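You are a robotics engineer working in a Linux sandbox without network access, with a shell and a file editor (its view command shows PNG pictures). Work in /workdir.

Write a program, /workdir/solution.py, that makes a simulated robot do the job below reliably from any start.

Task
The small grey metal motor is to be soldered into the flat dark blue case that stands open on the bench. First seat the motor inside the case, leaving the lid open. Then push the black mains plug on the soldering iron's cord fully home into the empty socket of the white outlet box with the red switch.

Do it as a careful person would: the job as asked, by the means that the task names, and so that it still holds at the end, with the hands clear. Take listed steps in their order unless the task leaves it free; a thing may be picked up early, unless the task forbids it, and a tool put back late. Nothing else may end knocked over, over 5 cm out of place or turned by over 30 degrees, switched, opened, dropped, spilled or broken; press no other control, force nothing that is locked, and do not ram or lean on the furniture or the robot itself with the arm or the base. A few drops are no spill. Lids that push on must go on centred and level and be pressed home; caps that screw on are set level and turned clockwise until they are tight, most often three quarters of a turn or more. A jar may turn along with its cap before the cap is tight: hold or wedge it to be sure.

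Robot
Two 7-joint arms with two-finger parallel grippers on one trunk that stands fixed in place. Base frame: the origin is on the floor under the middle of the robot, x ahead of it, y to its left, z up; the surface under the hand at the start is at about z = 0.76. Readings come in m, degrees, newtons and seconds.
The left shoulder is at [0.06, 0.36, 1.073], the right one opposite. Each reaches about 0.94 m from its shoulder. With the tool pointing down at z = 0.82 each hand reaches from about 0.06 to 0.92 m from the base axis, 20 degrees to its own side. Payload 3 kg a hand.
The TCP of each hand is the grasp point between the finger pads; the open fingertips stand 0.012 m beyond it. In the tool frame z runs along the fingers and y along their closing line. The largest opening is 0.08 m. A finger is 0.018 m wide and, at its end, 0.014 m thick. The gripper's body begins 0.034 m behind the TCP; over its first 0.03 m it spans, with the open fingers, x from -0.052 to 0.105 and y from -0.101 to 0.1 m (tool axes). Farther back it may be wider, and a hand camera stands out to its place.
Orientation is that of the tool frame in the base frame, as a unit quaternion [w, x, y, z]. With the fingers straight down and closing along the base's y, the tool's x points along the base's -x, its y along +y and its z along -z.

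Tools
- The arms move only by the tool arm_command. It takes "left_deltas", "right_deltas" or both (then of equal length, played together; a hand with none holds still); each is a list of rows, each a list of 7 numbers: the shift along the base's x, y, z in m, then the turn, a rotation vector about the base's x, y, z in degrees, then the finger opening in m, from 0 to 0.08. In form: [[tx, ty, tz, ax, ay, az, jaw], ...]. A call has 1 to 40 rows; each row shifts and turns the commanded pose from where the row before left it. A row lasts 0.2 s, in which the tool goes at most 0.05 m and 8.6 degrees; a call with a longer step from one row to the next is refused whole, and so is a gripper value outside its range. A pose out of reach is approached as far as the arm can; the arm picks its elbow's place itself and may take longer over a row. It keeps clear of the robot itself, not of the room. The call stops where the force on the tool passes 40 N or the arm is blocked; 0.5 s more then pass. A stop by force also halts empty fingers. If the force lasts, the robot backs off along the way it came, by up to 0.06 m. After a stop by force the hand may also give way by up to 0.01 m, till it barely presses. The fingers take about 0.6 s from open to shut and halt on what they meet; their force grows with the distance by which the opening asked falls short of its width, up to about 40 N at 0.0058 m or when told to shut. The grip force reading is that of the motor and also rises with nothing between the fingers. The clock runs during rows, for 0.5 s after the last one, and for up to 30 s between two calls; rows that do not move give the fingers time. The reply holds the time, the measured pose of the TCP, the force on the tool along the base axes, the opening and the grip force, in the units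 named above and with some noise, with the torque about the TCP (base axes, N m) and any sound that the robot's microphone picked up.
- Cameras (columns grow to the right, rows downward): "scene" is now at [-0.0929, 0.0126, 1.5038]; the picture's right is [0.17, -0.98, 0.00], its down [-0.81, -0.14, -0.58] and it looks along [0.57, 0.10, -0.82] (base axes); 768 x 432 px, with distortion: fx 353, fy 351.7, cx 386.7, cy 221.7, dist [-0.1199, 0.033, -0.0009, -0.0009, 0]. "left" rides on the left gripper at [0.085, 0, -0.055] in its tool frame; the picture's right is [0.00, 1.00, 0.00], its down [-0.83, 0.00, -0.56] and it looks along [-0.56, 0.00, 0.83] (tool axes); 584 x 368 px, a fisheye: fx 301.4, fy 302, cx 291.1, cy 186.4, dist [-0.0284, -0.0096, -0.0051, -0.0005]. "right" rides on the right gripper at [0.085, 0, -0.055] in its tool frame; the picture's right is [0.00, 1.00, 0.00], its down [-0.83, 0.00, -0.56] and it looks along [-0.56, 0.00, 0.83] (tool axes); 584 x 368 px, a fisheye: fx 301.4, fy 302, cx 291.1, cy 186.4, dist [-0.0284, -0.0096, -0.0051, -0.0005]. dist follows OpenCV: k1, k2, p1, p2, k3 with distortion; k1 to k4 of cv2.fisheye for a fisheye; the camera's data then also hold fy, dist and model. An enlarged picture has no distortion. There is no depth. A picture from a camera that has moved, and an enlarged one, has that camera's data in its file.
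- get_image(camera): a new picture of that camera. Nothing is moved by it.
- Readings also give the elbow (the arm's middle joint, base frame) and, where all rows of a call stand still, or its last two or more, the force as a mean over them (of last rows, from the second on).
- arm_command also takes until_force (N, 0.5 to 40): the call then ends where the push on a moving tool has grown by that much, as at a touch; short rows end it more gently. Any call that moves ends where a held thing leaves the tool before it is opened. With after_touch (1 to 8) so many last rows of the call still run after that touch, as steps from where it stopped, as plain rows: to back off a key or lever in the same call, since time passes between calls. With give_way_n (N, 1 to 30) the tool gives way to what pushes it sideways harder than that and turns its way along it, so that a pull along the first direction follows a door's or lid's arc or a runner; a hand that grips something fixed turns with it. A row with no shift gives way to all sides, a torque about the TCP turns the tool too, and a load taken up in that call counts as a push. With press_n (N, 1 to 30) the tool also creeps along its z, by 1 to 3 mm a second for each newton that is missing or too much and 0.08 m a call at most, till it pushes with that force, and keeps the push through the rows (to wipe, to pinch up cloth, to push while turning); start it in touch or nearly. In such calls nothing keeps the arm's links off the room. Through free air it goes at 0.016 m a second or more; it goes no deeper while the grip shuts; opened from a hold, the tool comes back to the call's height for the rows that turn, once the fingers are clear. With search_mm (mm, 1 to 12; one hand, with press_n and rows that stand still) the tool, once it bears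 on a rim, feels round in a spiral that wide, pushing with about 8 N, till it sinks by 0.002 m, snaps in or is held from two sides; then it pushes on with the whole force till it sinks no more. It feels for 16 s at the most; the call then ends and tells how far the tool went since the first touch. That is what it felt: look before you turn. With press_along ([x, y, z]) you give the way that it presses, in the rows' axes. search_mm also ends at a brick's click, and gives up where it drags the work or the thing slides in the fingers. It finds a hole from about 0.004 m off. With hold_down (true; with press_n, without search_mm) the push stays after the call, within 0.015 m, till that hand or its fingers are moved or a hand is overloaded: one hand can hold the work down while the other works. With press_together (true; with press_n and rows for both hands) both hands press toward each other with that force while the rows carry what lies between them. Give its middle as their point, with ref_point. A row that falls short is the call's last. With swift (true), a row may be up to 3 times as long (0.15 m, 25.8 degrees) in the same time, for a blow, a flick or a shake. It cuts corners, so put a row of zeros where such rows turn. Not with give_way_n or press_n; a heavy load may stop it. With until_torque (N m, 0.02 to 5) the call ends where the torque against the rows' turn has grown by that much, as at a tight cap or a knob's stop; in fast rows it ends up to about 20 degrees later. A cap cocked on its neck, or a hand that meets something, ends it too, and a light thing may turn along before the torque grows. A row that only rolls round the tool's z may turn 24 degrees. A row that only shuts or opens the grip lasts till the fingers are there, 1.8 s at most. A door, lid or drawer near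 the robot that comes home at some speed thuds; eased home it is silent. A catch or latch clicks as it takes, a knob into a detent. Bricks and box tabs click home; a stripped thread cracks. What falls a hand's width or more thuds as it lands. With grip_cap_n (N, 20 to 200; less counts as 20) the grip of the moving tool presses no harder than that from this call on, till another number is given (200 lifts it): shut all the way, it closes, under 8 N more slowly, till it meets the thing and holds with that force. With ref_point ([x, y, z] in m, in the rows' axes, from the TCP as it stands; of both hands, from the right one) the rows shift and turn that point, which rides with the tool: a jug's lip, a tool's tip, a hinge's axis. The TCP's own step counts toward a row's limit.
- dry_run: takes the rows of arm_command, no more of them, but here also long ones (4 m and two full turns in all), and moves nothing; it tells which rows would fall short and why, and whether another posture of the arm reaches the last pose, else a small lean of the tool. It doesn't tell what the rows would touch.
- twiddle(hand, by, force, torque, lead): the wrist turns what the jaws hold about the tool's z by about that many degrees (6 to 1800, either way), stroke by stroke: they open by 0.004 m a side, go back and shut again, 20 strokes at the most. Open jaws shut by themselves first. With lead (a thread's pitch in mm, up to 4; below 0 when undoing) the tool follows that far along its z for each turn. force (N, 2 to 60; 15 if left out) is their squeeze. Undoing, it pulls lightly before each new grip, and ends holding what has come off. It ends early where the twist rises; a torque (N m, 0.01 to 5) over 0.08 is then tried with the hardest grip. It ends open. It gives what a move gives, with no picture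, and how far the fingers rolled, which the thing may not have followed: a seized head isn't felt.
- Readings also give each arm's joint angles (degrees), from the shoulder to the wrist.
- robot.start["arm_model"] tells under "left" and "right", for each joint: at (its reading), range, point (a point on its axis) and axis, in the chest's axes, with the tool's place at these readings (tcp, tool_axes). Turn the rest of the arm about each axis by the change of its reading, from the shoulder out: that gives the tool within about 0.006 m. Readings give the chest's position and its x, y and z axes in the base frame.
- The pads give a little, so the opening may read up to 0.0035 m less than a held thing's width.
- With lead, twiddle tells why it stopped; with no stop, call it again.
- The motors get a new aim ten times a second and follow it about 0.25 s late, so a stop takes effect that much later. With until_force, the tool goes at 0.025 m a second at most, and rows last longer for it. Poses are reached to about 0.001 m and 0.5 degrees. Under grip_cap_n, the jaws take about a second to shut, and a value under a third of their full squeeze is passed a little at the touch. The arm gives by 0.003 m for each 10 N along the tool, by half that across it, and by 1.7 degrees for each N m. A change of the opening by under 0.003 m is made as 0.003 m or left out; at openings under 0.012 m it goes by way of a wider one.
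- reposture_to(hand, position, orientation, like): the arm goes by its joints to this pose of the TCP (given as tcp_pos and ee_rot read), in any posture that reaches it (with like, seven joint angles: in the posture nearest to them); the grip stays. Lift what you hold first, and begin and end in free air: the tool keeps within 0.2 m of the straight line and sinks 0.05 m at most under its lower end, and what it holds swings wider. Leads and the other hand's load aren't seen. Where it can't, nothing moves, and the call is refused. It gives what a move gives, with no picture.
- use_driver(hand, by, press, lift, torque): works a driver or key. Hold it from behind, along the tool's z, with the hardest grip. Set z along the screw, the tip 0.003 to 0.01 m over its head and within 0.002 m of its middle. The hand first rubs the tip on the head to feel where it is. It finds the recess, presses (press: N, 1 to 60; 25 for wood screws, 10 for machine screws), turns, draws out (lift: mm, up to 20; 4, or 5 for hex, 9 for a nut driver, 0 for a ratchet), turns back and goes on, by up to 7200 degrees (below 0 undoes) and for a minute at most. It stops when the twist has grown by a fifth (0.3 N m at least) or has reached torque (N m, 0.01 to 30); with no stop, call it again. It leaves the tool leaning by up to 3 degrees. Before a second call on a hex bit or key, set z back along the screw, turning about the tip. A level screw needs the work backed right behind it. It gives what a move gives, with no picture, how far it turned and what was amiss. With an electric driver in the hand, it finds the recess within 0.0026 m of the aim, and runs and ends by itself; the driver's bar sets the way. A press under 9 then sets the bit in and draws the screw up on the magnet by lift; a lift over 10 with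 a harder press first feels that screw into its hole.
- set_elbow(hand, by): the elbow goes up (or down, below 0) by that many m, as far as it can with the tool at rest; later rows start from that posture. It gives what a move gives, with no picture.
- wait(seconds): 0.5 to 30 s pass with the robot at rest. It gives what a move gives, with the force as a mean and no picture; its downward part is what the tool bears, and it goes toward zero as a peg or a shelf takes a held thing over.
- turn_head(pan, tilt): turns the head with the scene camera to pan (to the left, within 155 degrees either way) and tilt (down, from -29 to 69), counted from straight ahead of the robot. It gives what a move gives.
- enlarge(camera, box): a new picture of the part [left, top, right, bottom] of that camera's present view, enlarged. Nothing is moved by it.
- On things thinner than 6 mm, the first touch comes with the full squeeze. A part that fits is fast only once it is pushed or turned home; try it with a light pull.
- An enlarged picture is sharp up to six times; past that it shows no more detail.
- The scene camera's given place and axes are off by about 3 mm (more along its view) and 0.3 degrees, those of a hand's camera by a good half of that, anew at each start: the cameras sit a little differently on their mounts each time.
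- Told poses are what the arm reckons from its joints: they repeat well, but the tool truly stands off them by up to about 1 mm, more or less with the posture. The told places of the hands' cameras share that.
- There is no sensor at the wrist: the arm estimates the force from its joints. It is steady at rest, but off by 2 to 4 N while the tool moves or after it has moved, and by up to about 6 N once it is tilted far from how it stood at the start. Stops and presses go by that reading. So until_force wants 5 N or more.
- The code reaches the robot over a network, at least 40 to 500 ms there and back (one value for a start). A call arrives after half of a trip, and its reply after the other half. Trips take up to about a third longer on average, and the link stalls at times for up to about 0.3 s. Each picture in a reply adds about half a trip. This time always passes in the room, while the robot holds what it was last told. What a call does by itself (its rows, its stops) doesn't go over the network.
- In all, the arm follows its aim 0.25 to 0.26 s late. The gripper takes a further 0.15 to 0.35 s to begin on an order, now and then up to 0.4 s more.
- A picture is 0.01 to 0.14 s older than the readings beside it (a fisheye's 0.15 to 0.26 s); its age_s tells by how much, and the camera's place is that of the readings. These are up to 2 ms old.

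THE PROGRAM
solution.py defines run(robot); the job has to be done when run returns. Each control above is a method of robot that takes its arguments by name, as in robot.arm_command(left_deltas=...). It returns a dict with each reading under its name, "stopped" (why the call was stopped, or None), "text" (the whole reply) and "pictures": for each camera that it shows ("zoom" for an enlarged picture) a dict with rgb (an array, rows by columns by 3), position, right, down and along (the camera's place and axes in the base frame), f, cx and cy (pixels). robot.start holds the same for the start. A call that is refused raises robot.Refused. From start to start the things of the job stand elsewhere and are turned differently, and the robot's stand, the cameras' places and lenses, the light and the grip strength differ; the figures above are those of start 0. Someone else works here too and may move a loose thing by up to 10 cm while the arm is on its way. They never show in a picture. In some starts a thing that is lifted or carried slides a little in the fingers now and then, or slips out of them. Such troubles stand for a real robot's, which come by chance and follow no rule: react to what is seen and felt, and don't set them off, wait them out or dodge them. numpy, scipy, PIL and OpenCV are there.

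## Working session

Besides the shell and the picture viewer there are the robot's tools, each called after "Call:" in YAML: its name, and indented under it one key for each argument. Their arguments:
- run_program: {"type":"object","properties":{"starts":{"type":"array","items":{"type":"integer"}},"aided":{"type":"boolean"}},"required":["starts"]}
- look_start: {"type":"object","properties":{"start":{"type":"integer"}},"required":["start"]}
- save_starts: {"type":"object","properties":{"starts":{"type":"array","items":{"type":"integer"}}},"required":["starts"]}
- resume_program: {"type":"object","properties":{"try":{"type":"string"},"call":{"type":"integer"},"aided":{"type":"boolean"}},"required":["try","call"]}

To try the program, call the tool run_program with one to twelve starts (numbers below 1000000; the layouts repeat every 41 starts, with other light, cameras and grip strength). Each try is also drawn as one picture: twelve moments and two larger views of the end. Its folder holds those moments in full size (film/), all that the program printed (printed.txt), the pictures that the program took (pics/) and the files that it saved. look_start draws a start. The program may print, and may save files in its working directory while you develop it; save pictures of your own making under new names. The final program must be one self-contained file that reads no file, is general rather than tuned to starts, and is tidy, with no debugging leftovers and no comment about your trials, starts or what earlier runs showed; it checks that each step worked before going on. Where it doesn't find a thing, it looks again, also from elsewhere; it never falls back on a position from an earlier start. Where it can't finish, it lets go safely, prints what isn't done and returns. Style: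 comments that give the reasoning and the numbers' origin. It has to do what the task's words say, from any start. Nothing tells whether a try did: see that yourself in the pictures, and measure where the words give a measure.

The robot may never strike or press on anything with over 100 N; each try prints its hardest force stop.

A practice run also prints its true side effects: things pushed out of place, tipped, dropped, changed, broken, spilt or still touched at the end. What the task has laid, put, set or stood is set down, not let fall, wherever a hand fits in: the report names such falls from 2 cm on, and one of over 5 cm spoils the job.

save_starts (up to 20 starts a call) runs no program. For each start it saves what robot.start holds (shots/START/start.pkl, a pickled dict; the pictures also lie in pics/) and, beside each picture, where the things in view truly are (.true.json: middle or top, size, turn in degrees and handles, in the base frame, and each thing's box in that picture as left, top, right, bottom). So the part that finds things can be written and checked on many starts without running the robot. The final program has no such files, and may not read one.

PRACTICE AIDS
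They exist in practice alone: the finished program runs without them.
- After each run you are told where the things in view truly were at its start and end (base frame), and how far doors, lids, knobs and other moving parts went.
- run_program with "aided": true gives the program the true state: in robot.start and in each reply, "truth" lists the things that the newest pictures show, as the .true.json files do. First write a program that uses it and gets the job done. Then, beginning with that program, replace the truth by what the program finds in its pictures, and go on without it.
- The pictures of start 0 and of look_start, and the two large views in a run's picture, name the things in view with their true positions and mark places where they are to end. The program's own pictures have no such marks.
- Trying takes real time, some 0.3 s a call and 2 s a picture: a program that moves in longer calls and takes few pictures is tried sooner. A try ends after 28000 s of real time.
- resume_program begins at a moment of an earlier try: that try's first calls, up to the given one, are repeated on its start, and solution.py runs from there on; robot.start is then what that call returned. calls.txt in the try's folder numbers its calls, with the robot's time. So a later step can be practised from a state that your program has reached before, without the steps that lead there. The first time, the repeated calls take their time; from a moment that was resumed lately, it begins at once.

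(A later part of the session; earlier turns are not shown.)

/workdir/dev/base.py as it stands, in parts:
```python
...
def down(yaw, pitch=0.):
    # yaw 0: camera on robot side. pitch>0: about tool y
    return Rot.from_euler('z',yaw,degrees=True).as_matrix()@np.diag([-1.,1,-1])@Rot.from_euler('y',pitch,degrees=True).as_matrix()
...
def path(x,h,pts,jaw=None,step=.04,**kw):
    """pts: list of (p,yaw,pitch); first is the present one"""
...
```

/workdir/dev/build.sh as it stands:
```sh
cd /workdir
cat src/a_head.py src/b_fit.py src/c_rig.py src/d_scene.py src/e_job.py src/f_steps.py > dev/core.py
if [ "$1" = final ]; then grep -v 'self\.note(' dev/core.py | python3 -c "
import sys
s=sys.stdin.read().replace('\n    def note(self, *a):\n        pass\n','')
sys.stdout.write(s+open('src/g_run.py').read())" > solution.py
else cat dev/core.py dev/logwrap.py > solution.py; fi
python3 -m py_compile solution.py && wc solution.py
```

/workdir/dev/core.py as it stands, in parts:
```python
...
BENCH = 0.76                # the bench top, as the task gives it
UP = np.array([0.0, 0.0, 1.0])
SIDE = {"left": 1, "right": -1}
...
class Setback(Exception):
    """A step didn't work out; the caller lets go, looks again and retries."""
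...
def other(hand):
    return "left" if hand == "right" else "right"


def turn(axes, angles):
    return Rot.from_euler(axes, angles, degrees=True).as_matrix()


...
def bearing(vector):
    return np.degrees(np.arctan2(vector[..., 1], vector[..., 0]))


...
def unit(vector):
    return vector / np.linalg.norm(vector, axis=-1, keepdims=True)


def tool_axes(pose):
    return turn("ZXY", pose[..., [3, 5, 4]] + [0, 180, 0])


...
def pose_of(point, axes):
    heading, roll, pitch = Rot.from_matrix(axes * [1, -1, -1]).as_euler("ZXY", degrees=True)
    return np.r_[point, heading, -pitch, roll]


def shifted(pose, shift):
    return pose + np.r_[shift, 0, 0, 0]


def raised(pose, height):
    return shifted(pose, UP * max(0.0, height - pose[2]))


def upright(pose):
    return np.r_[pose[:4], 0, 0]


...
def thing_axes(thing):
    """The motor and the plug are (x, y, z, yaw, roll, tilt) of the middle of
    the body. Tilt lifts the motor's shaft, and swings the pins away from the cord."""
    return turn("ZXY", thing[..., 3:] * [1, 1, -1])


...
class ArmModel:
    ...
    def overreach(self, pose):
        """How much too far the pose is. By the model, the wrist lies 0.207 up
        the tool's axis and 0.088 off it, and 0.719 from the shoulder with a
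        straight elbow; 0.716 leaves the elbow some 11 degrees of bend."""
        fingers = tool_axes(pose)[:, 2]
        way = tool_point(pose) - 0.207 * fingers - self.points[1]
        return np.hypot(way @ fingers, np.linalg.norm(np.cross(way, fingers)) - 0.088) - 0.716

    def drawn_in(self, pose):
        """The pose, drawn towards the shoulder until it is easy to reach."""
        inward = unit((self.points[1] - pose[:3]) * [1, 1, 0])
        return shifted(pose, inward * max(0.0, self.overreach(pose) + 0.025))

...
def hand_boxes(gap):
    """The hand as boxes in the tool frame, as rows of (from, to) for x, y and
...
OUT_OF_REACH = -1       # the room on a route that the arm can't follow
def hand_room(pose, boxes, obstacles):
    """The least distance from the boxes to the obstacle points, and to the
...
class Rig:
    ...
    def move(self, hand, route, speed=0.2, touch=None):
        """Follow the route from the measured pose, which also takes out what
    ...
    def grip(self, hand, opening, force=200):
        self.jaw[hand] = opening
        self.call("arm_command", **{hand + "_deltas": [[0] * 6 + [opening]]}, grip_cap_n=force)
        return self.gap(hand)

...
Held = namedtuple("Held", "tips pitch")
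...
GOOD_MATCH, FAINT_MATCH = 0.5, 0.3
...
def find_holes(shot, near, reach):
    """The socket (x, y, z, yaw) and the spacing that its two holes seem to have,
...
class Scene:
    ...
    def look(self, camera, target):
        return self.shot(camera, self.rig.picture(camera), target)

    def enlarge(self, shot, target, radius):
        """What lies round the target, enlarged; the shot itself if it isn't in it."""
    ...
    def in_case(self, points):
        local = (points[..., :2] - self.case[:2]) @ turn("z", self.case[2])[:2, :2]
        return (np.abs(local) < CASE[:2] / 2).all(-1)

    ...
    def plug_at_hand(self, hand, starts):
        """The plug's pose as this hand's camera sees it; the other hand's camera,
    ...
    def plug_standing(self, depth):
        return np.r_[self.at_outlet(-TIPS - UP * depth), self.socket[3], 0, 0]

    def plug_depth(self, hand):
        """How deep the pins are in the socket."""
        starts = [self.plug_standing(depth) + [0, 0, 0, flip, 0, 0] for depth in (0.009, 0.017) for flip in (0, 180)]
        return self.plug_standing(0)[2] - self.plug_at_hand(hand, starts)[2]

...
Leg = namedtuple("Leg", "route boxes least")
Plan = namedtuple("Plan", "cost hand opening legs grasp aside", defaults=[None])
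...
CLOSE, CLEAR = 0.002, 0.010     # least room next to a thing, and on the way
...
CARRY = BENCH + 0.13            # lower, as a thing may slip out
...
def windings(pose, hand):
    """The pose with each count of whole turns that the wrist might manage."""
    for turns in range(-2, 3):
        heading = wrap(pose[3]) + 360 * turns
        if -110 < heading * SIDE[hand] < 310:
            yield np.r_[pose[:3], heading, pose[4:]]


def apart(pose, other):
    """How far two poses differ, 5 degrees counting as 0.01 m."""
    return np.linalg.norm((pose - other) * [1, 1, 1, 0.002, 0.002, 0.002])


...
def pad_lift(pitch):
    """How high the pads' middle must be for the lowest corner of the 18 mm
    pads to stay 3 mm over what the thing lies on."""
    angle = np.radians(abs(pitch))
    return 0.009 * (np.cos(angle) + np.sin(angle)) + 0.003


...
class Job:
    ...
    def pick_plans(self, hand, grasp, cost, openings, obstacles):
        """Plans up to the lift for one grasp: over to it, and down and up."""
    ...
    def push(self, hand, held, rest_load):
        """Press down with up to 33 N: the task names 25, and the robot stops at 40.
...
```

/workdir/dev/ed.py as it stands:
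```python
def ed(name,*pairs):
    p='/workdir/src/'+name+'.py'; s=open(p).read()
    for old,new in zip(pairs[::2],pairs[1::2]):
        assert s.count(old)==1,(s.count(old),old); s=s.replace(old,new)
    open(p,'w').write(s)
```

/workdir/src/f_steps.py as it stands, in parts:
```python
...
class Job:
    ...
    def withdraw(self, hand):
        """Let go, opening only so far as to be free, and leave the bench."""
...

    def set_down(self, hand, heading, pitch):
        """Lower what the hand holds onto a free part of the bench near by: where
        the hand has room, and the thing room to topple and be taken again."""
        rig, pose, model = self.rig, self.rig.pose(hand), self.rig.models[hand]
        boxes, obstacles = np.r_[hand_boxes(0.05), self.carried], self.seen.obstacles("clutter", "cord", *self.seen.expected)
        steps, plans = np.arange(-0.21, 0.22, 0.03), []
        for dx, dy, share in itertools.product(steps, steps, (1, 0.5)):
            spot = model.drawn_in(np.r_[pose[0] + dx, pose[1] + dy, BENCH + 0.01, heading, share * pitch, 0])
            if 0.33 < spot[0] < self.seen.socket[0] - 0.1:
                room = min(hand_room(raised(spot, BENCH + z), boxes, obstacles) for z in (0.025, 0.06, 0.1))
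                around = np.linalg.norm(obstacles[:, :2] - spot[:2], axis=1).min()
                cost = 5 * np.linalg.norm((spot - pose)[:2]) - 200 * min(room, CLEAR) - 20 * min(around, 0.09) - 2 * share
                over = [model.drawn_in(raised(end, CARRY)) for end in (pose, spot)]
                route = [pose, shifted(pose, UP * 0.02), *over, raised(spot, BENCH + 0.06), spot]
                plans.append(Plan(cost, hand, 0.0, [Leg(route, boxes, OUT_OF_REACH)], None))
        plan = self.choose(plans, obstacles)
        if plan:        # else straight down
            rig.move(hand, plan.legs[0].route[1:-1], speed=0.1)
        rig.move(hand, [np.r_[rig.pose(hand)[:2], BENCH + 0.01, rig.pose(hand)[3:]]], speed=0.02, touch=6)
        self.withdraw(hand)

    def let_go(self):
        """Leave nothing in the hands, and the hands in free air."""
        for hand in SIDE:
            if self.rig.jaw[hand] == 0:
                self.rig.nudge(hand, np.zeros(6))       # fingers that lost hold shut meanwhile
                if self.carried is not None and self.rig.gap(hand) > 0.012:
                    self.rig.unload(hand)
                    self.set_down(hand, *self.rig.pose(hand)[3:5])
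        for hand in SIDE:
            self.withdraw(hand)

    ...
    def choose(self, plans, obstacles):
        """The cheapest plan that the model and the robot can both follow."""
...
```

View /tmp/a.png

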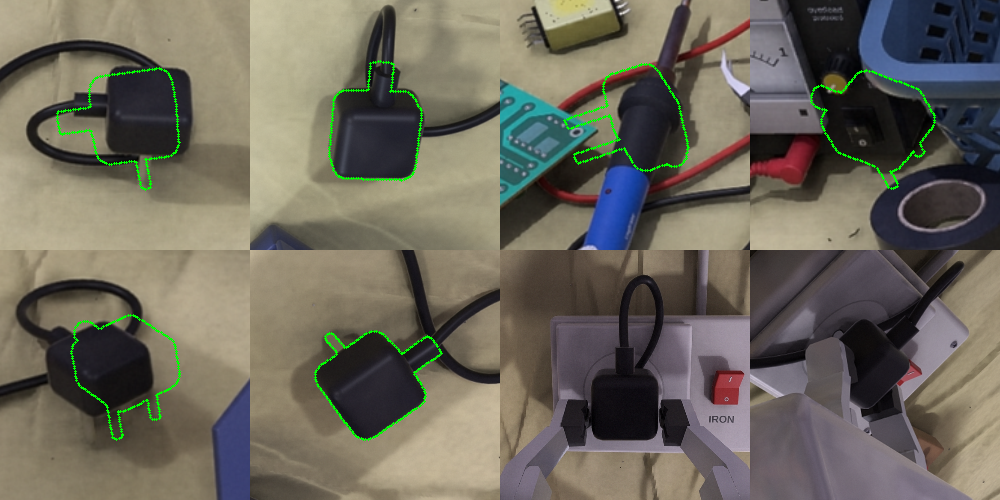

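```bash
cd /workdir && python3 - <<'EOF'
import sys; sys.path.insert(0,'/workdir/dev')
from ed import ed
ed('b_fit',
'''class Fit(namedtuple("Fit", "pose match seen")):
    """Seen is the length of outline in view, match the share that shows as an edge."""
''','''class Fit(namedtuple("Fit", "pose match seen views")):
    """Seen is the length of outline in view, match the share of it that shows as
    an edge, views the number of shots with 3 cm of it or more."""
''',
'''            hits += list(clear[seen])
''','''            hits.append(clear[seen])
''',
'''    return Fit(start + spread * state[:count], sum(hits) / max(len(hits), 1), len(hits) * step)
''','''    views, hits = sum(len(hit) * step > 0.03 for hit in hits), np.concatenate(hits)
    return Fit(start + spread * state[:count], hits.sum() / max(len(hits), 1), len(hits) * step, views)
''')
ed('d_scene',
'''        self.expected = {}      # where the motor and the plug were last seen or put
''','''        self.expected = {}      # where the motor and the plug were last seen or put
        self.doubted = []       # places where one of them seemed to be, to no avail
        self.head_error = None
''',
'''        """The task puts the head's camera 3 mm and 0.3 degrees off, a hand's half that."""
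        if camera not in self.tints:
''','''        """The task puts a hand's camera some 2 mm off, and the head's 3 mm and
        0.3 degrees. That turn is taken out as soon as it is known."""
        if camera == "scene" and self.head_error is not None:
            picture = dict(picture, **{axis: self.head_error @ picture[axis] for axis in ("right", "down", "along")})
        if camera not in self.tints:
''',
'''0.005 if camera == "scene" else 0.002)''','''0.004 if camera == "scene" else 0.002)''',
'''                    self.socket = found[0]
                    return
        raise Setback("the outlet isn't to be seen")
''','''                    self.socket, self.head = found[0], whole.eye
                    return
        raise Setback("the outlet isn't to be seen")

    def align_head(self, shots):
        """The hands' cameras place the socket better than the head's, which tells
        how that one is turned."""
        found = [find_holes(self.enlarge(shot, self.socket[:3], 0.05), self.socket, 0.035) for shot in shots]
        if any(found):
            before, self.socket = self.socket, np.mean([holes[0] for holes in found if holes], axis=0)
            sights = unit(np.array([before, self.socket])[:, :3] - self.head)
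            self.head_error = Rot.from_rotvec(np.cross(*sights)).as_matrix()
''',
'''        self.head_error = None
        self.socket''','''        self.head = self.head_error = None
        self.socket''',
'''        """Above 0 if enough of the outline is in view, and enough of that matches."""
        faint = thing == "motor" and self.in_case(found.pose)
        return min(found.match - (FAINT_MATCH if faint else GOOD_MATCH), 10 * (found.seen - 0.06))
''','''        """Above 0 if enough of the outline is in view, and enough of that matches.
        In a single view many a dark thing would pass, so more is asked of it."""
        needed = GOOD_MATCH if found.views > 1 else SURE_MATCH
        if thing == "motor" and self.in_case(found.pose):
            needed = FAINT_MATCH
        doubts = sum(np.linalg.norm((found.pose[:3] - place)[:2]) < 0.03 for place in self.doubted if thing != "case")
        return min(found.match - needed, 10 * (found.seen - 0.06)) * 0.3 ** doubts
''',
'GOOD_MATCH, FAINT_MATCH = 0.5, 0.3','SURE_MATCH, GOOD_MATCH, FAINT_MATCH = 0.72, 0.5, 0.3',
'''        whole = [self.look(camera, middle) for camera in ("scene", *SIDE)]
        wide = [self.enlarge(whole[0], middle, 0.33), *whole[1:]]
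        if self.case is None:       # the hands place the socket better than the head
            found = [find_holes(self.enlarge(shot, self.socket[:3], 0.05), self.socket, 0.035) for shot in whole[1:]]
            self.socket = np.mean([holes[0] for holes in found if holes] or [self.socket], axis=0)
''','''        whole = [self.look(hand, middle) for hand in SIDE]
        if self.case is None and self.head_error is None:
            self.align_head(whole)
        whole.append(self.look("scene", middle))
        wide = [*whole[:2], self.enlarge(whole[2], middle, 0.33)]
''',
'''        if thing in self.expected:
            yield self.expected[thing], 0.0
''','''        if thing in self.expected:
            yield self.expected[thing], 0.05
''',
'''        if found.seen > 0.04 and (found.match < 0.3 or np.linalg.norm((found.pose - known)[:2]) > 0.008):
            raise Setback(f"the {thing} isn't where it was")
''','''        needed = FAINT_MATCH if self.in_case(known) else GOOD_MATCH
        if found.seen > 0.04 and (found.match < needed or np.linalg.norm((found.pose - known)[:2]) > 0.008):
            self.doubted.append(known[:3])
            raise Setback(f"the {thing} isn't where it was")
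''',
'''        starts = [np.r_[middle, pose[3] + flip, 0, tilt * sign] for flip, sign in ((0, 1), (180, -1)) for tilt in range(-15, 76, 15)]
        plug = self.plug_at_hand(hand, starts)
''','''        plug = self.plug_at_hand(hand, [np.r_[middle, pose[3], 0, tilt] for tilt in range(-20, 76, 10)])
''',
'''        starts = [self.plug_standing(depth) + [0, 0, 0, flip, 0, 0] for depth in (0.009, 0.017) for flip in (0, 180)]
''','''        starts = [self.plug_standing(depth) for depth in (0.005, 0.011, 0.017)]
''',
'(found.match < 0.3 or shift > 0.008)','(found.match < FAINT_MATCH or shift > 0.008)')
ed('f_steps',
'''        """Out of the other arm's way and out of the head's view."""
        for hand in hands:
''','''        """Out of the other arm's way and out of the head's view."""
        for hand in self.inner_first(hands):
''',
'''    def rest(self, *hands):''','''    def inner_first(self, hands):
        """The hand that is further across moves first, as it may block the other."""
        return sorted(hands, key=lambda hand: SIDE[hand] * (self.rig.pose(hand)[1] - self.middle))

    def rest(self, *hands):''',
'''        self.failed_grasps = []
''','''        self.failed_grasps = []
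        self.middle = 0.0       # the y about which the work lies
''',
'''        x, y = self.seen.socket[:2]
        for back, aside in ((0.28, 0.21), (0.17, 0.17), (0.44, 0.24)):
            for hand, side in SIDE.items():
                pose = np.array([x - back, y + aside * side, 1.05, 90 * side, 0, 0])
''','''        x, self.middle = self.seen.socket[:2]
        for back, aside in ((0.28, 0.21), (0.17, 0.17), (0.44, 0.24)):
            for hand in self.inner_first(SIDE):
                pose = np.array([x - back, self.middle + aside * SIDE[hand], 1.05, 90 * SIDE[hand], 0, 0])
''',
'''            if plan is None:
                raise Setback(f"found no way to take the {thing}")
''','''            if plan is None:
                self.seen.doubted.append(self.seen.expected[thing])
                raise Setback(f"found no way to take the {thing}")
''',
'''        which adds to the reach. Best is the hand on the cord's side: the cord
        then leaves the socket towards the robot and stays from under the plug."""
        plug = self.seen.plug
''','''        which adds to the reach. The hand comes from the cord's side: the cord
        then leaves the socket towards the robot and stays from under the plug."""
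        plug, axes = self.seen.plug, thing_axes(self.seen.plug)
''',
'''                swing, picks = max(0, least - pitch), []
''','''                swing = max(0, least - pitch)
''',
'''                for flip, extra in ((0, 0), (180, 2.2)):
                    axes = thing_axes(plug) @ turn("z", flip)
                    grasp = pose_of(plug[:3] - axes @ body, axes @ tool_axes(np.r_[0, 0, 0, 0, pitch, 0.0]))
                    if abs(grasp[5]) < 25 and -40 < grasp[4] < 60 and grasp[2] > BENCH + pad_lift(grasp[4]):
                        picks += self.pick_plans(hand, grasp, cost + extra, (0.05, 0.043), obstacles)
''','''                grasp = pose_of(plug[:3] - axes @ body, axes @ pitched(pitch))
                if abs(grasp[5]) > 25 or not -40 < grasp[4] < 60 or grasp[2] < BENCH + pad_lift(grasp[4]):
                    continue
                picks = list(self.pick_plans(hand, grasp, cost, (0.05, 0.043), obstacles))
''',
'''        """Plans that only move a fallen or hemmed-in plug to a free place, and
        turn its pins downward by pitching the hand. One that lies on its side is
        taken by its front and back, above the cord."""
''','''        """Plans that only move a fallen or hemmed-in plug to a free place. They
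        turn its pins downward by pitching the hand, and its cord towards the robot.
        One that lies on its side is taken by its front and back, above the cord."""
''',
'''            top = tool_axes(grasp).T @ axes[:, 2]
            tilt, release = min((np.arccos(tool_axes(np.r_[0, 0, 0, 0, p, 0.0])[2] @ top), p) for p in range(-30, 56, 5))
            for plan in self.pick_plans(hand, grasp, tilt + 0.005 * abs(pitch), (0.056, 0.046), obstacles):
                yield plan._replace(aside=(plan.grasp[3], release))
''','''            in_hand = tool_axes(grasp).T @ axes
            tilt, release = min((1 - (pitched(angle) @ in_hand)[2, 2], angle) for angle in range(-30, 56, 5))
            released = pitched(release) @ in_hand
            yaw = bearing(released[:, 0]) if on_side else bearing(released[:, 1]) - 90
            for plan in self.pick_plans(hand, grasp, 3 * tilt + 0.01 * abs(pitch), (0.056, 0.046), obstacles):
                heading = min(windings(np.r_[0, 0, 0, self.seen.socket[3] - yaw, 0, 0], hand),
                              key=lambda pose: abs(pose[3] - plan.grasp[3]))[3]
                yield plan._replace(aside=(heading, release))
''',
'''        for dx, dy, share in itertools.product(steps, steps, (1, 0.5)):
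            spot = model.drawn_in(np.r_[pose[0] + dx, pose[1] + dy, BENCH + 0.01, heading, share * pitch, 0])
''','''        for dx, dy, share in itertools.product(steps, steps, (1, 0.5)):     # half the turn, if need be
            spot = model.drawn_in(np.r_[pose[:2] + [dx, dy], BENCH + 0.01, pose[3] + share * (heading - pose[3]), share * pitch, 0])
''',
'''                over = [model.drawn_in(raised(end, CARRY)) for end in (pose, spot)]
                route = [pose, shifted(pose, UP * 0.02), *over, raised(spot, BENCH + 0.06), spot]
''','''                over = [model.drawn_in(raised(end, CARRY)) for end in (pose, upright((pose + spot) / 2), spot)]
                route = [pose, shifted(pose, UP * 0.02), *over, raised(spot, BENCH + 0.06), spot]
''',
'''        rig = self.rig
        for _ in range(3):
            self.push(hand, held, rest_load)
''','''        rig, depth = self.rig, 0.0
        for _ in range(3):
            self.push(hand, held, rest_load)
''',
'''            depth = self.seen.plug_depth(hand)
            held''','''            before, depth = depth, self.seen.plug_depth(hand)
            held''',
'''            rig.grip(hand, 0.0)
        return depth >''','''            rig.grip(hand, 0.0)
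            if depth < before + 0.001:
                break
        return depth >''')
ed('e_job','return Held(tool_axes(np.r_[0, 0, 0, 0, pitch, 0.0]).T @ tips, pitch)','return Held(pitched(pitch).T @ tips, pitch)')
ed('a_head','''def tool_point(pose):''','''def pitched(pitch):
    """The tool's axes at that pitch and heading 0."""
    return tool_axes(np.r_[0, 0, 0, 0, pitch, 0.0])


def tool_point(pose):''')
ed('f_steps','for spot, turned, pitched in zip(','for spot, turned, leant in zip(','pitched * waiting[4]','leant * waiting[4]')
EOF
grep -n "def apart" -A3 src/e_job.py; sed -i 's/def apart(pose, other):/def apart(pose, goal):/; s/np.linalg.norm((pose - other) \*/np.linalg.norm((pose - goal) */' src/e_job.py; bash dev/build.sh; cp dev/core.py dev/cores/021.py; python3 -m pyflakes dev/core.py 2>&1 | head
```

```text
26:def apart(pose, other):
27-    """How far two poses differ, 5 degrees counting as 0.01 m."""
28-    return np.linalg.norm((pose - other) * [1, 1, 1, 0.002, 0.002, 0.002])
29-
 1668 10467 87548 solution.py
python3.13: No module named pyflakes
```

```bash
cd /workdir && python3 - <<'EOF'
import sys,re; sys.path.insert(0,'/workdir/dev')
from ed import ed
s=open('src/f_steps.py').read()
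a=s.index('    def set_down('); b=s.index('    def let_go(')
ed('f_steps',s[a:b],'''    def free_spots(self, hand, heading, pitch, boxes, obstacles):
        """Hand poses on the bench, with their cost. Best is a near one where the
        hand has room, and the thing room to topple and be taken again. Each is
        also offered with half the turn, for a wrist that can't do more."""
        pose, steps = self.rig.pose(hand), np.arange(-0.21, 0.22, 0.03)
        for dx, dy, share in itertools.product(steps, steps, (1, 0.5)):
            spot = np.r_[pose[:2] + [dx, dy], BENCH + 0.01, pose[3] + share * (heading - pose[3]), share * pitch, 0]
            if 0.33 < spot[0] < self.seen.socket[0] - 0.1 and self.rig.models[hand].overreach(spot) < -0.02:
                room = min(hand_room(raised(spot, BENCH + z), boxes, obstacles) for z in (0.025, 0.06, 0.1))
                around = np.linalg.norm(obstacles[:, :2] - spot[:2], axis=1).min()
                yield 5 * np.hypot(dx, dy) - 200 * min(room, CLEAR) - 20 * min(around, 0.09) - 2 * share, spot

    def set_down(self, hand, heading, pitch):
        """Lower what the hand holds onto a free spot; failing that, straight down."""
        rig, pose, model = self.rig, self.rig.pose(hand), self.rig.models[hand]
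        boxes = np.r_[hand_boxes(0.05), self.carried]
        obstacles = self.seen.obstacles("clutter", "cord", *self.seen.expected)
        spots = list(self.free_spots(hand, heading, pitch, boxes, obstacles))
        for least in (CLOSE, OUT_OF_REACH):
            plans = []
            for cost, spot in spots:
                over = [model.drawn_in(raised(end, CARRY)) for end in (pose, upright((pose + spot) / 2), spot)]
                legs = [Leg([pose, shifted(pose, UP * 0.02), over[0]], boxes, OUT_OF_REACH),
                        Leg([*over, raised(spot, BENCH + 0.06)], boxes, least)]
                plans.append(Plan(cost, hand, 0.0, legs, None))
            if plan := self.choose(plans, obstacles):
                rig.move(hand, [pose for leg in plan.legs for pose in leg.route[1:]], speed=0.1)
                break
        rig.move(hand, [shifted(rig.pose(hand), UP * (BENCH + 0.01 - rig.pose(hand)[2]))], speed=0.02, touch=6)
        self.withdraw(hand)

''')
EOF
bash dev/build.sh; cp dev/core.py dev/cores/021.py
```

```text
 1678 10527 88045 solution.py
```

Call:
run_program:
  starts: [14,15,0,16,17,18]
  aided: true

```text
start 14: the program ran to its end; ended at 431 s after 316 calls; force stops 0; side effects: none; picture: runs/021_start14/film.png
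truly, at the start (base frame, m): small motor middle [0.374, 0.117, 0.77], turned -155.0 degrees; flat bit case middle [0.675, -0.202, 0.768], turned -128.0 degrees; soldering iron plug middle [0.688, -0.067, 0.781], turned 179.0 degrees; socket middle [0.885, -0.16, 0.79], turned -90.0 degrees; blue bottle cap middle [0.75, -0.495, 0.871], turned -90.0 degrees; large screwdriver middle [0.71, 0.135, 0.771], turned -15.0 degrees; white solvent dish middle [0.59, -0.49, 0.777], turned -90.0 degrees; soldering iron cord middle [0.601, 0.102, 0.764]; steel parts dish middle [0.67, -0.38, 0.77], turned -90.0 degrees; nipper handle middle [0.715, 0.14, 0.778], turned to 29.8 degrees (shut 0.0, open 30.0); wire nippers middle [0.708, 0.187, 0.767], turned 5.0 degrees; alcohol bottle middle [0.75, -0.495, 0.818], turned -90.0 degrees; small screwdriver middle [0.733, 0.092, 0.767], turned -18.0 degrees; spliced stiff wire middle [0.772, -0.394, 0.763], turned -82.0 degrees; black meter lead middle [0.673, 0.331, 0.763]; black test probe middle [0.759, 0.239, 0.766], turned 10.0 degrees
truly, at the end (base frame, m): small motor middle [0.673, -0.207, 0.775], turned -128.0 degrees; flat bit case middle [0.675, -0.202, 0.768], turned -128.0 degrees; soldering iron plug middle [0.885, -0.16, 0.804], turned -90.0 degrees; socket middle [0.885, -0.16, 0.79], turned -90.0 degrees; blue bottle cap middle [0.75, -0.495, 0.871], turned -90.0 degrees; soldering iron cord middle [0.667, 0.07, 0.779]; steel parts dish middle [0.67, -0.38, 0.77], turned -90.0 degrees; large screwdriver middle [0.71, 0.135, 0.771], turned -15.0 degrees; white solvent dish middle [0.59, -0.49, 0.777], turned -90.0 degrees; nipper handle middle [0.715, 0.14, 0.778], turned to 29.8 degrees (shut 0.0, open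 30.0); alcohol bottle middle [0.75, -0.495, 0.818], turned -90.0 degrees; small screwdriver middle [0.733, 0.092, 0.767], turned -18.0 degrees; bit case lid middle [0.702, -0.168, 0.816], turned to 95.0 degrees (shut 0.0, open 95.0); spliced stiff wire middle [0.772, -0.394, 0.763], turned -82.0 degrees; wire nippers middle [0.708, 0.187, 0.767], turned 5.0 degrees; red test probe middle [0.77, 0.168, 0.77], turned -138.0 degrees
truly, parts that move: nipper handle turns from 0 (shut) to 30 (open) degrees: 29.8 at the start, 29.8 to 29.8 on the way, 29.8 at the end; bit case lid turns from 0 (shut) to 95 (open) degrees: 95 at the start, 95 to 95 on the way, 95 at the end; iron temperature wheel turns from -125 (shut) to 125 (open) degrees: 25 at the start, 25 to 25 on the way, 25 at the end; bench outlet switch turns from -12 (shut) to 12 (open) degrees: -12 at the start, -12 to -12 on the way, -12 at the end; tweezer leaf turns from 0 (shut) to 3 (open) degrees: 3.2 at the start, 3.2 to 3.2 on the way, 3.2 at the end; stand solder reel turns from -720 (shut) to 720 (open) degrees: 0 at the start, 0 to 0 on the way, 0 at the end; parts box lid turns from 0 (shut) to 110 (open) degrees: 91 at the start, 91 to 91 on the way, 91 at the end
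Setback: stopped in row 4 (right hand): the held thing left the tool; the commanded pose is now the measured one
Setback: stopped in row 6 (left hand): the held thing left the tool; the commanded pose is now the measured one
Setback: stopped in row 5 (right hand): the held thing left the tool; the commanded pose is now the measured one
pushed 0.804 True; Done.

start 15: the program ran to its end; ended at 441 s after 342 calls; force stops 0; side effects: none; picture: runs/021_start15/film.png
truly, at the start (base frame, m): small motor middle [0.348, 0.189, 0.77], turned -104.0 degrees; flat bit case middle [0.645, -0.104, 0.768], turned -119.0 degrees; soldering iron plug middle [0.718, 0.007, 0.781], turned 126.0 degrees; socket middle [0.885, -0.06, 0.79], turned -90.0 degrees; large screwdriver middle [0.71, 0.235, 0.771], turned -15.0 degrees; blue bottle cap middle [0.75, -0.395, 0.871], turned -90.0 degrees; soldering iron cord middle [0.613, 0.194, 0.764]; nipper handle middle [0.715, 0.24, 0.778], turned to 29.8 degrees (shut 0.0, open 30.0); wire nippers middle [0.708, 0.287, 0.767], turned 5.0 degrees; alcohol bottle middle [0.75, -0.395, 0.818], turned -90.0 degrees; white solvent dish middle [0.59, -0.39, 0.777], turned -90.0 degrees; small screwdriver middle [0.733, 0.192, 0.767], turned -18.0 degrees; steel parts dish middle [0.67, -0.28, 0.77], turned -90.0 degrees; black meter lead middle [0.673, 0.431, 0.763]; black test probe middle [0.759, 0.339, 0.766], turned 10.0 degrees; red test probe middle [0.77, 0.268, 0.77], turned -137.0 degrees
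truly, at the end (base frame, m): small motor middle [0.639, -0.11, 0.775], turned -119.0 degrees; flat bit case middle [0.645, -0.104, 0.768], turned -119.0 degrees; soldering iron plug middle [0.885, -0.06, 0.804], turned -90.0 degrees; socket middle [0.885, -0.06, 0.79], turned -90.0 degrees; blue bottle cap middle [0.75, -0.395, 0.871], turned -90.0 degrees; steel parts dish middle [0.67, -0.28, 0.77], turned -90.0 degrees; large screwdriver middle [0.71, 0.235, 0.771], turned -15.0 degrees; soldering iron cord middle [0.653, 0.055, 0.773]; white solvent dish middle [0.59, -0.39, 0.777], turned -90.0 degrees; nipper handle middle [0.716, 0.24, 0.778], turned to 29.8 degrees (shut 0.0, open 30.0); alcohol bottle middle [0.75, -0.395, 0.818], turned -90.0 degrees; small screwdriver middle [0.733, 0.192, 0.767], turned -18.0 degrees; bit case lid middle [0.666, -0.066, 0.816], turned to 95.0 degrees (shut 0.0, open 95.0); wire nippers middle [0.708, 0.287, 0.767], turned 5.0 degrees; spliced stiff wire middle [0.772, -0.294, 0.763], turned -82.0 degrees; red test probe middle [0.77, 0.269, 0.77], turned -138.0 degrees
truly, parts that move: nipper handle turns from 0 (shut) to 30 (open) degrees: 29.8 at the start, 29.8 to 29.8 on the way, 29.8 at the end; bit case lid turns from 0 (shut) to 95 (open) degrees: 95 at the start, 95 to 95 on the way, 95 at the end; iron temperature wheel turns from -125 (shut) to 125 (open) degrees: 25 at the start, 25 to 25 on the way, 25 at the end; bench outlet switch turns from -12 (shut) to 12 (open) degrees: -12 at the start, -12 to -12 on the way, -12 at the end; tweezer leaf turns from 0 (shut) to 3 (open) degrees: 3.2 at the start, 3.2 to 3.2 on the way, 3.2 at the end; stand solder reel turns from -720 (shut) to 720 (open) degrees: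 0 at the start, 0 to 0 on the way, 0 at the end; parts box lid turns from 0 (shut) to 110 (open) degrees: 91 at the start, 91 to 91 on the way, 91 at the end
Setback: stopped in row 5 (left hand): the held thing left the tool; the commanded pose is now the measured one
Setback: the fingers didn't close on the plug as they should
pushed 0.804 True; Done.

start 0: the program ran to its end; ended at 201 s after 160 calls; force stops 0; side effects: none; picture: runs/021_start0/film.png
truly, at the start (base frame, m): small motor middle [0.346, -0.038, 0.77], turned 52.0 degrees; flat bit case middle [0.641, 0.039, 0.768], turned -93.0 degrees; soldering iron plug middle [0.57, 0.124, 0.781], turned 40.0 degrees; socket middle [0.885, 0.04, 0.79], turned -90.0 degrees; blue bottle cap middle [0.75, -0.295, 0.871], turned -90.0 degrees; steel parts dish middle [0.67, -0.18, 0.77], turned -90.0 degrees; white solvent dish middle [0.59, -0.29, 0.777], turned -90.0 degrees; large screwdriver middle [0.71, 0.335, 0.771], turned -15.0 degrees; soldering iron cord middle [0.589, 0.292, 0.765]; bit case lid middle [0.643, 0.083, 0.816], turned to 95.0 degrees (shut 0.0, open 95.0); nipper handle middle [0.715, 0.34, 0.778], turned to 29.8 degrees (shut 0.0, open 30.0); small screwdriver middle [0.733, 0.292, 0.767], turned -18.0 degrees; alcohol bottle middle [0.75, -0.295, 0.818], turned -90.0 degrees; wire nippers middle [0.708, 0.387, 0.767], turned 5.0 degrees; spliced stiff wire middle [0.772, -0.194, 0.763], turned -82.0 degrees; red test probe middle [0.77, 0.368, 0.77], turned -137.0 degrees
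truly, at the end (base frame, m): small motor middle [0.638, 0.042, 0.775], turned 87.0 degrees; flat bit case middle [0.641, 0.039, 0.768], turned -93.0 degrees; soldering iron plug middle [0.885, 0.04, 0.804], turned -90.0 degrees; socket middle [0.885, 0.04, 0.79], turned -90.0 degrees; blue bottle cap middle [0.75, -0.295, 0.871], turned -90.0 degrees; soldering iron cord middle [0.639, 0.271, 0.772]; bit case lid middle [0.643, 0.083, 0.816], turned to 95.0 degrees (shut 0.0, open 95.0); steel parts dish middle [0.67, -0.18, 0.77], turned -90.0 degrees; large screwdriver middle [0.71, 0.335, 0.771], turned -15.0 degrees; white solvent dish middle [0.59, -0.29, 0.777], turned -90.0 degrees; nipper handle middle [0.715, 0.34, 0.778], turned to 29.8 degrees (shut 0.0, open 30.0); alcohol bottle middle [0.75, -0.295, 0.818], turned -90.0 degrees; small screwdriver middle [0.733, 0.292, 0.767], turned -18.0 degrees; spliced stiff wire middle [0.772, -0.194, 0.763], turned -82.0 degrees; wire nippers middle [0.708, 0.387, 0.767], turned 5.0 degrees; red test probe middle [0.77, 0.368, 0.77], turned -137.0 degrees
truly, parts that move: bit case lid turns from 0 (shut) to 95 (open) degrees: 95 at the start, 95 to 95 on the way, 95 at the end; nipper handle turns from 0 (shut) to 30 (open) degrees: 29.8 at the start, 29.8 to 29.8 on the way, 29.8 at the end; multimeter dial turns from -150 (shut) to 150 (open) degrees: -60 at the start, -60 to -60 on the way, -60 at the end; iron temperature wheel turns from -125 (shut) to 125 (open) degrees: 25 at the start, 25 to 25 on the way, 25 at the end; bench outlet switch turns from -12 (shut) to 12 (open) degrees: -12 at the start, -12 to -12 on the way, -12 at the end; stand solder reel turns from -720 (shut) to 720 (open) degrees: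 0 at the start, 0 to 0 on the way, 0 at the end; cells drawer slides from 0 (shut) to 105 (open) mm: 0 at the start, 0 to 0 on the way, 0 at the end; salvage drawer slides from 0 (shut) to 105 (open) mm: 0 at the start, 0 to 0 on the way, 0 at the end
pushed 0.804 True; Done.

start 16: the program ran to its end; ended at 187 s after 144 calls; force stops 0; side effects: none; picture: runs/021_start16/film.png
truly, at the start (base frame, m): small motor middle [0.475, 0.012, 0.77], turned 158.0 degrees; flat bit case middle [0.628, 0.019, 0.768], turned -53.0 degrees; soldering iron plug middle [0.552, 0.2, 0.781], turned 5.0 degrees; socket middle [0.885, 0.09, 0.79], turned -90.0 degrees; blue bottle cap middle [0.75, -0.245, 0.871], turned -90.0 degrees; alcohol bottle middle [0.75, -0.245, 0.818], turned -90.0 degrees; white solvent dish middle [0.59, -0.24, 0.777], turned -90.0 degrees; steel parts dish middle [0.67, -0.13, 0.77], turned -90.0 degrees; spliced stiff wire middle [0.772, -0.144, 0.763], turned -82.0 degrees; soldering iron cord middle [0.574, 0.333, 0.765]; large screwdriver middle [0.71, 0.385, 0.771], turned -15.0 degrees; bit case lid middle [0.601, 0.054, 0.816], turned to 95.0 degrees (shut 0.0, open 95.0); nipper handle middle [0.716, 0.39, 0.778], turned to 29.8 degrees (shut 0.0, open 30.0); test lamp middle [0.84, -0.095, 0.784], turned -85.0 degrees; wire nippers middle [0.708, 0.437, 0.767], turned 5.0 degrees; small screwdriver middle [0.733, 0.342, 0.767], turned -18.0 degrees
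truly, at the end (base frame, m): small motor middle [0.634, 0.011, 0.774], turned 127.0 degrees; flat bit case middle [0.628, 0.019, 0.768], turned -53.0 degrees; soldering iron plug middle [0.885, 0.09, 0.804], turned -90.0 degrees; socket middle [0.885, 0.09, 0.79], turned -90.0 degrees; blue bottle cap middle [0.75, -0.245, 0.871], turned -90.0 degrees; soldering iron cord middle [0.618, 0.317, 0.769]; bit case lid middle [0.601, 0.054, 0.816], turned to 95.0 degrees (shut 0.0, open 95.0); steel parts dish middle [0.67, -0.13, 0.77], turned -90.0 degrees; large screwdriver middle [0.71, 0.385, 0.771], turned -15.0 degrees; white solvent dish middle [0.59, -0.24, 0.777], turned -90.0 degrees; nipper handle middle [0.716, 0.39, 0.778], turned to 29.8 degrees (shut 0.0, open 30.0); alcohol bottle middle [0.75, -0.245, 0.818], turned -90.0 degrees; small screwdriver middle [0.733, 0.342, 0.767], turned -18.0 degrees; wire nippers middle [0.708, 0.437, 0.767], turned 5.0 degrees; spliced stiff wire middle [0.772, -0.144, 0.763], turned -82.0 degrees; red test probe middle [0.77, 0.418, 0.77], turned -137.0 degrees
truly, parts that move: bit case lid turns from 0 (shut) to 95 (open) degrees: 95 at the start, 95 to 95 on the way, 95 at the end; nipper handle turns from 0 (shut) to 30 (open) degrees: 29.8 at the start, 29.8 to 29.8 on the way, 29.8 at the end; tweezer leaf turns from 0 (shut) to 3 (open) degrees: 3.2 at the start, 3.2 to 3.2 on the way, 3.2 at the end; bench outlet switch turns from -12 (shut) to 12 (open) degrees: -12 at the start, -12 to -12 on the way, -12 at the end; stand solder reel turns from -720 (shut) to 720 (open) degrees: 0 at the start, 0 to 0 on the way, 0 at the end; cells drawer slides from 0 (shut) to 105 (open) mm: 0 at the start, 0 to 0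 on the way, 0 at the end; salvage drawer slides from 0 (shut) to 105 (open) mm: 0 at the start, 0 to 0 on the way, 0 at the end; sleeves drawer slides from 0 (shut) to 105 (open) mm: 0 at the start, 0 to 0 on the way, 0 at the end
Setback: the motor isn't where it was
pushed 0.804 True; Done.

start 17: the program ran to its end; ended at 251 s after 146 calls; force stops 0; side effects: none; picture: runs/021_start17/film.png
truly, at the start (base frame, m): small motor middle [0.415, 0.155, 0.77], turned -146.0 degrees; flat bit case middle [0.742, -0.155, 0.768], turned 167.0 degrees; soldering iron plug middle [0.616, -0.067, 0.781], turned 108.0 degrees; socket middle [0.935, -0.11, 0.79], turned -90.0 degrees; large screwdriver middle [0.76, 0.185, 0.771], turned -15.0 degrees; soldering iron cord middle [0.642, 0.14, 0.765]; nipper handle middle [0.765, 0.19, 0.778], turned to 29.8 degrees (shut 0.0, open 30.0); small screwdriver middle [0.783, 0.142, 0.767], turned -18.0 degrees; wire nippers middle [0.758, 0.237, 0.767], turned 5.0 degrees; white solvent dish middle [0.64, -0.44, 0.777], turned -90.0 degrees; steel parts dish middle [0.72, -0.33, 0.77], turned -90.0 degrees; red test probe middle [0.82, 0.218, 0.77], turned -137.0 degrees; old toothbrush middle [0.843, 0.204, 0.767], turned -37.0 degrees; black test probe middle [0.809, 0.289, 0.766], turned 10.0 degrees; blue bottle cap middle [0.8, -0.445, 0.871], turned -90.0 degrees; red meter plug middle [0.83, 0.342, 0.793], turned -87.0 degrees
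truly, at the end (base frame, m): small motor middle [0.723, -0.157, 0.775], turned 167.0 degrees; flat bit case middle [0.742, -0.155, 0.768], turned 167.0 degrees; soldering iron plug middle [0.935, -0.11, 0.804], turned -90.0 degrees; socket middle [0.935, -0.11, 0.79], turned -90.0 degrees; blue bottle cap middle [0.8, -0.445, 0.871], turned -90.0 degrees; soldering iron cord middle [0.673, 0.137, 0.768]; steel parts dish middle [0.72, -0.33, 0.77], turned -90.0 degrees; large screwdriver middle [0.76, 0.185, 0.771], turned -15.0 degrees; white solvent dish middle [0.64, -0.44, 0.777], turned -90.0 degrees; nipper handle middle [0.765, 0.19, 0.778], turned to 29.8 degrees (shut 0.0, open 30.0); alcohol bottle middle [0.8, -0.445, 0.818], turned -90.0 degrees; bit case lid middle [0.785, -0.165, 0.816], turned to 95.0 degrees (shut 0.0, open 95.0); small screwdriver middle [0.783, 0.142, 0.767], turned -18.0 degrees; wire nippers middle [0.758, 0.237, 0.767], turned 5.0 degrees; spliced stiff wire middle [0.822, -0.344, 0.763], turned -82.0 degrees; red test probe middle [0.82, 0.218, 0.77], turned -137.0 degrees
truly, parts that move: nipper handle turns from 0 (shut) to 30 (open) degrees: 29.8 at the start, 29.8 to 29.8 on the way, 29.8 at the end; bit case lid turns from 0 (shut) to 95 (open) degrees: 95 at the start, 95 to 95 on the way, 95 at the end; bench outlet switch turns from -12 (shut) to 12 (open) degrees: -12 at the start, -12 to -12 on the way, -12 at the end; tweezer leaf turns from 0 (shut) to 3 (open) degrees: 3.2 at the start, 3.2 to 3.2 on the way, 3.2 at the end; stand solder reel turns from -720 (shut) to 720 (open) degrees: 0 at the start, 0 to 0 on the way, 0 at the end; parts box lid turns from 0 (shut) to 110 (open) degrees: 91 at the start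, 91 to 91 on the way, 91 at the end
Setback: stopped in row 8 (right hand): the held thing left the tool; the commanded pose is now the measured one
pushed 0.804 True; Done.

start 18: the program ran to its end; ended at 319 s after 209 calls; force stops 0; side effects: none; picture: runs/021_start18/film.png
truly, at the start (base frame, m): small motor middle [0.309, -0.006, 0.77], turned -107.0 degrees; flat bit case middle [0.665, 0.032, 0.768], turned -177.0 degrees; soldering iron plug middle [0.636, 0.186, 0.781], turned 78.0 degrees; socket middle [0.885, 0.04, 0.79], turned -90.0 degrees; soldering iron cord middle [0.609, 0.314, 0.765]; large screwdriver middle [0.71, 0.335, 0.771], turned -15.0 degrees; nipper handle middle [0.715, 0.34, 0.778], turned to 29.8 degrees (shut 0.0, open 30.0); small screwdriver middle [0.733, 0.292, 0.767], turned -18.0 degrees; blue bottle cap middle [0.75, -0.295, 0.871], turned -90.0 degrees; wire nippers middle [0.708, 0.387, 0.767], turned 5.0 degrees; steel parts dish middle [0.67, -0.18, 0.77], turned -90.0 degrees; bit case lid middle [0.709, 0.034, 0.816], turned to 95.0 degrees (shut 0.0, open 95.0); white solvent dish middle [0.59, -0.29, 0.777], turned -90.0 degrees; red test probe middle [0.77, 0.368, 0.77], turned -137.0 degrees; alcohol bottle middle [0.75, -0.295, 0.818], turned -90.0 degrees; black test probe middle [0.759, 0.439, 0.766], turned 10.0 degrees
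truly, at the end (base frame, m): small motor middle [0.664, 0.023, 0.775], turned 2.0 degrees; flat bit case middle [0.665, 0.032, 0.768], turned -177.0 degrees; soldering iron plug middle [0.885, 0.04, 0.804], turned -90.0 degrees; socket middle [0.885, 0.04, 0.79], turned -90.0 degrees; blue bottle cap middle [0.75, -0.295, 0.871], turned -90.0 degrees; soldering iron cord middle [0.636, 0.26, 0.771]; steel parts dish middle [0.67, -0.18, 0.77], turned -90.0 degrees; large screwdriver middle [0.71, 0.335, 0.771], turned -15.0 degrees; white solvent dish middle [0.59, -0.29, 0.777], turned -90.0 degrees; nipper handle middle [0.716, 0.34, 0.778], turned to 29.8 degrees (shut 0.0, open 30.0); alcohol bottle middle [0.75, -0.295, 0.818], turned -90.0 degrees; small screwdriver middle [0.733, 0.292, 0.767], turned -18.0 degrees; bit case lid middle [0.705, 0.034, 0.816], turned to 89.6 degrees (shut 0.0, open 95.0); spliced stiff wire middle [0.772, -0.194, 0.763], turned -82.0 degrees; wire nippers middle [0.708, 0.387, 0.767], turned 5.0 degrees; red test probe middle [0.77, 0.368, 0.77], turned -138.0 degrees
truly, parts that move: nipper handle turns from 0 (shut) to 30 (open) degrees: 29.8 at the start, 29.8 to 29.8 on the way, 29.8 at the end; bit case lid turns from 0 (shut) to 95 (open) degrees: 95 at the start, 89.6 to 95 on the way, 89.6 at the end; tweezer leaf turns from 0 (shut) to 3 (open) degrees: 3.2 at the start, 3.2 to 3.2 on the way, 3.2 at the end; iron temperature wheel turns from -125 (shut) to 125 (open) degrees: 25 at the start, 25 to 25 on the way, 25 at the end; bench outlet switch turns from -12 (shut) to 12 (open) degrees: -12 at the start, -12 to -12 on the way, -12 at the end; stand solder reel turns from -720 (shut) to 720 (open) degrees: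 0 at the start, 0 to 0 on the way, 0 at the end; salvage drawer slides from 0 (shut) to 105 (open) mm: 0 at the start, 0 to 0 on the way, 0 at the end; cells drawer slides from 0 (shut) to 105 (open) mm: 0 at the start, 0 to 0 on the way, 0 at the end
Setback: the motor isn't where it was
Setback: the case isn't where it was
Setback: the case isn't where it was
pushed 0.804 True; Done.
```

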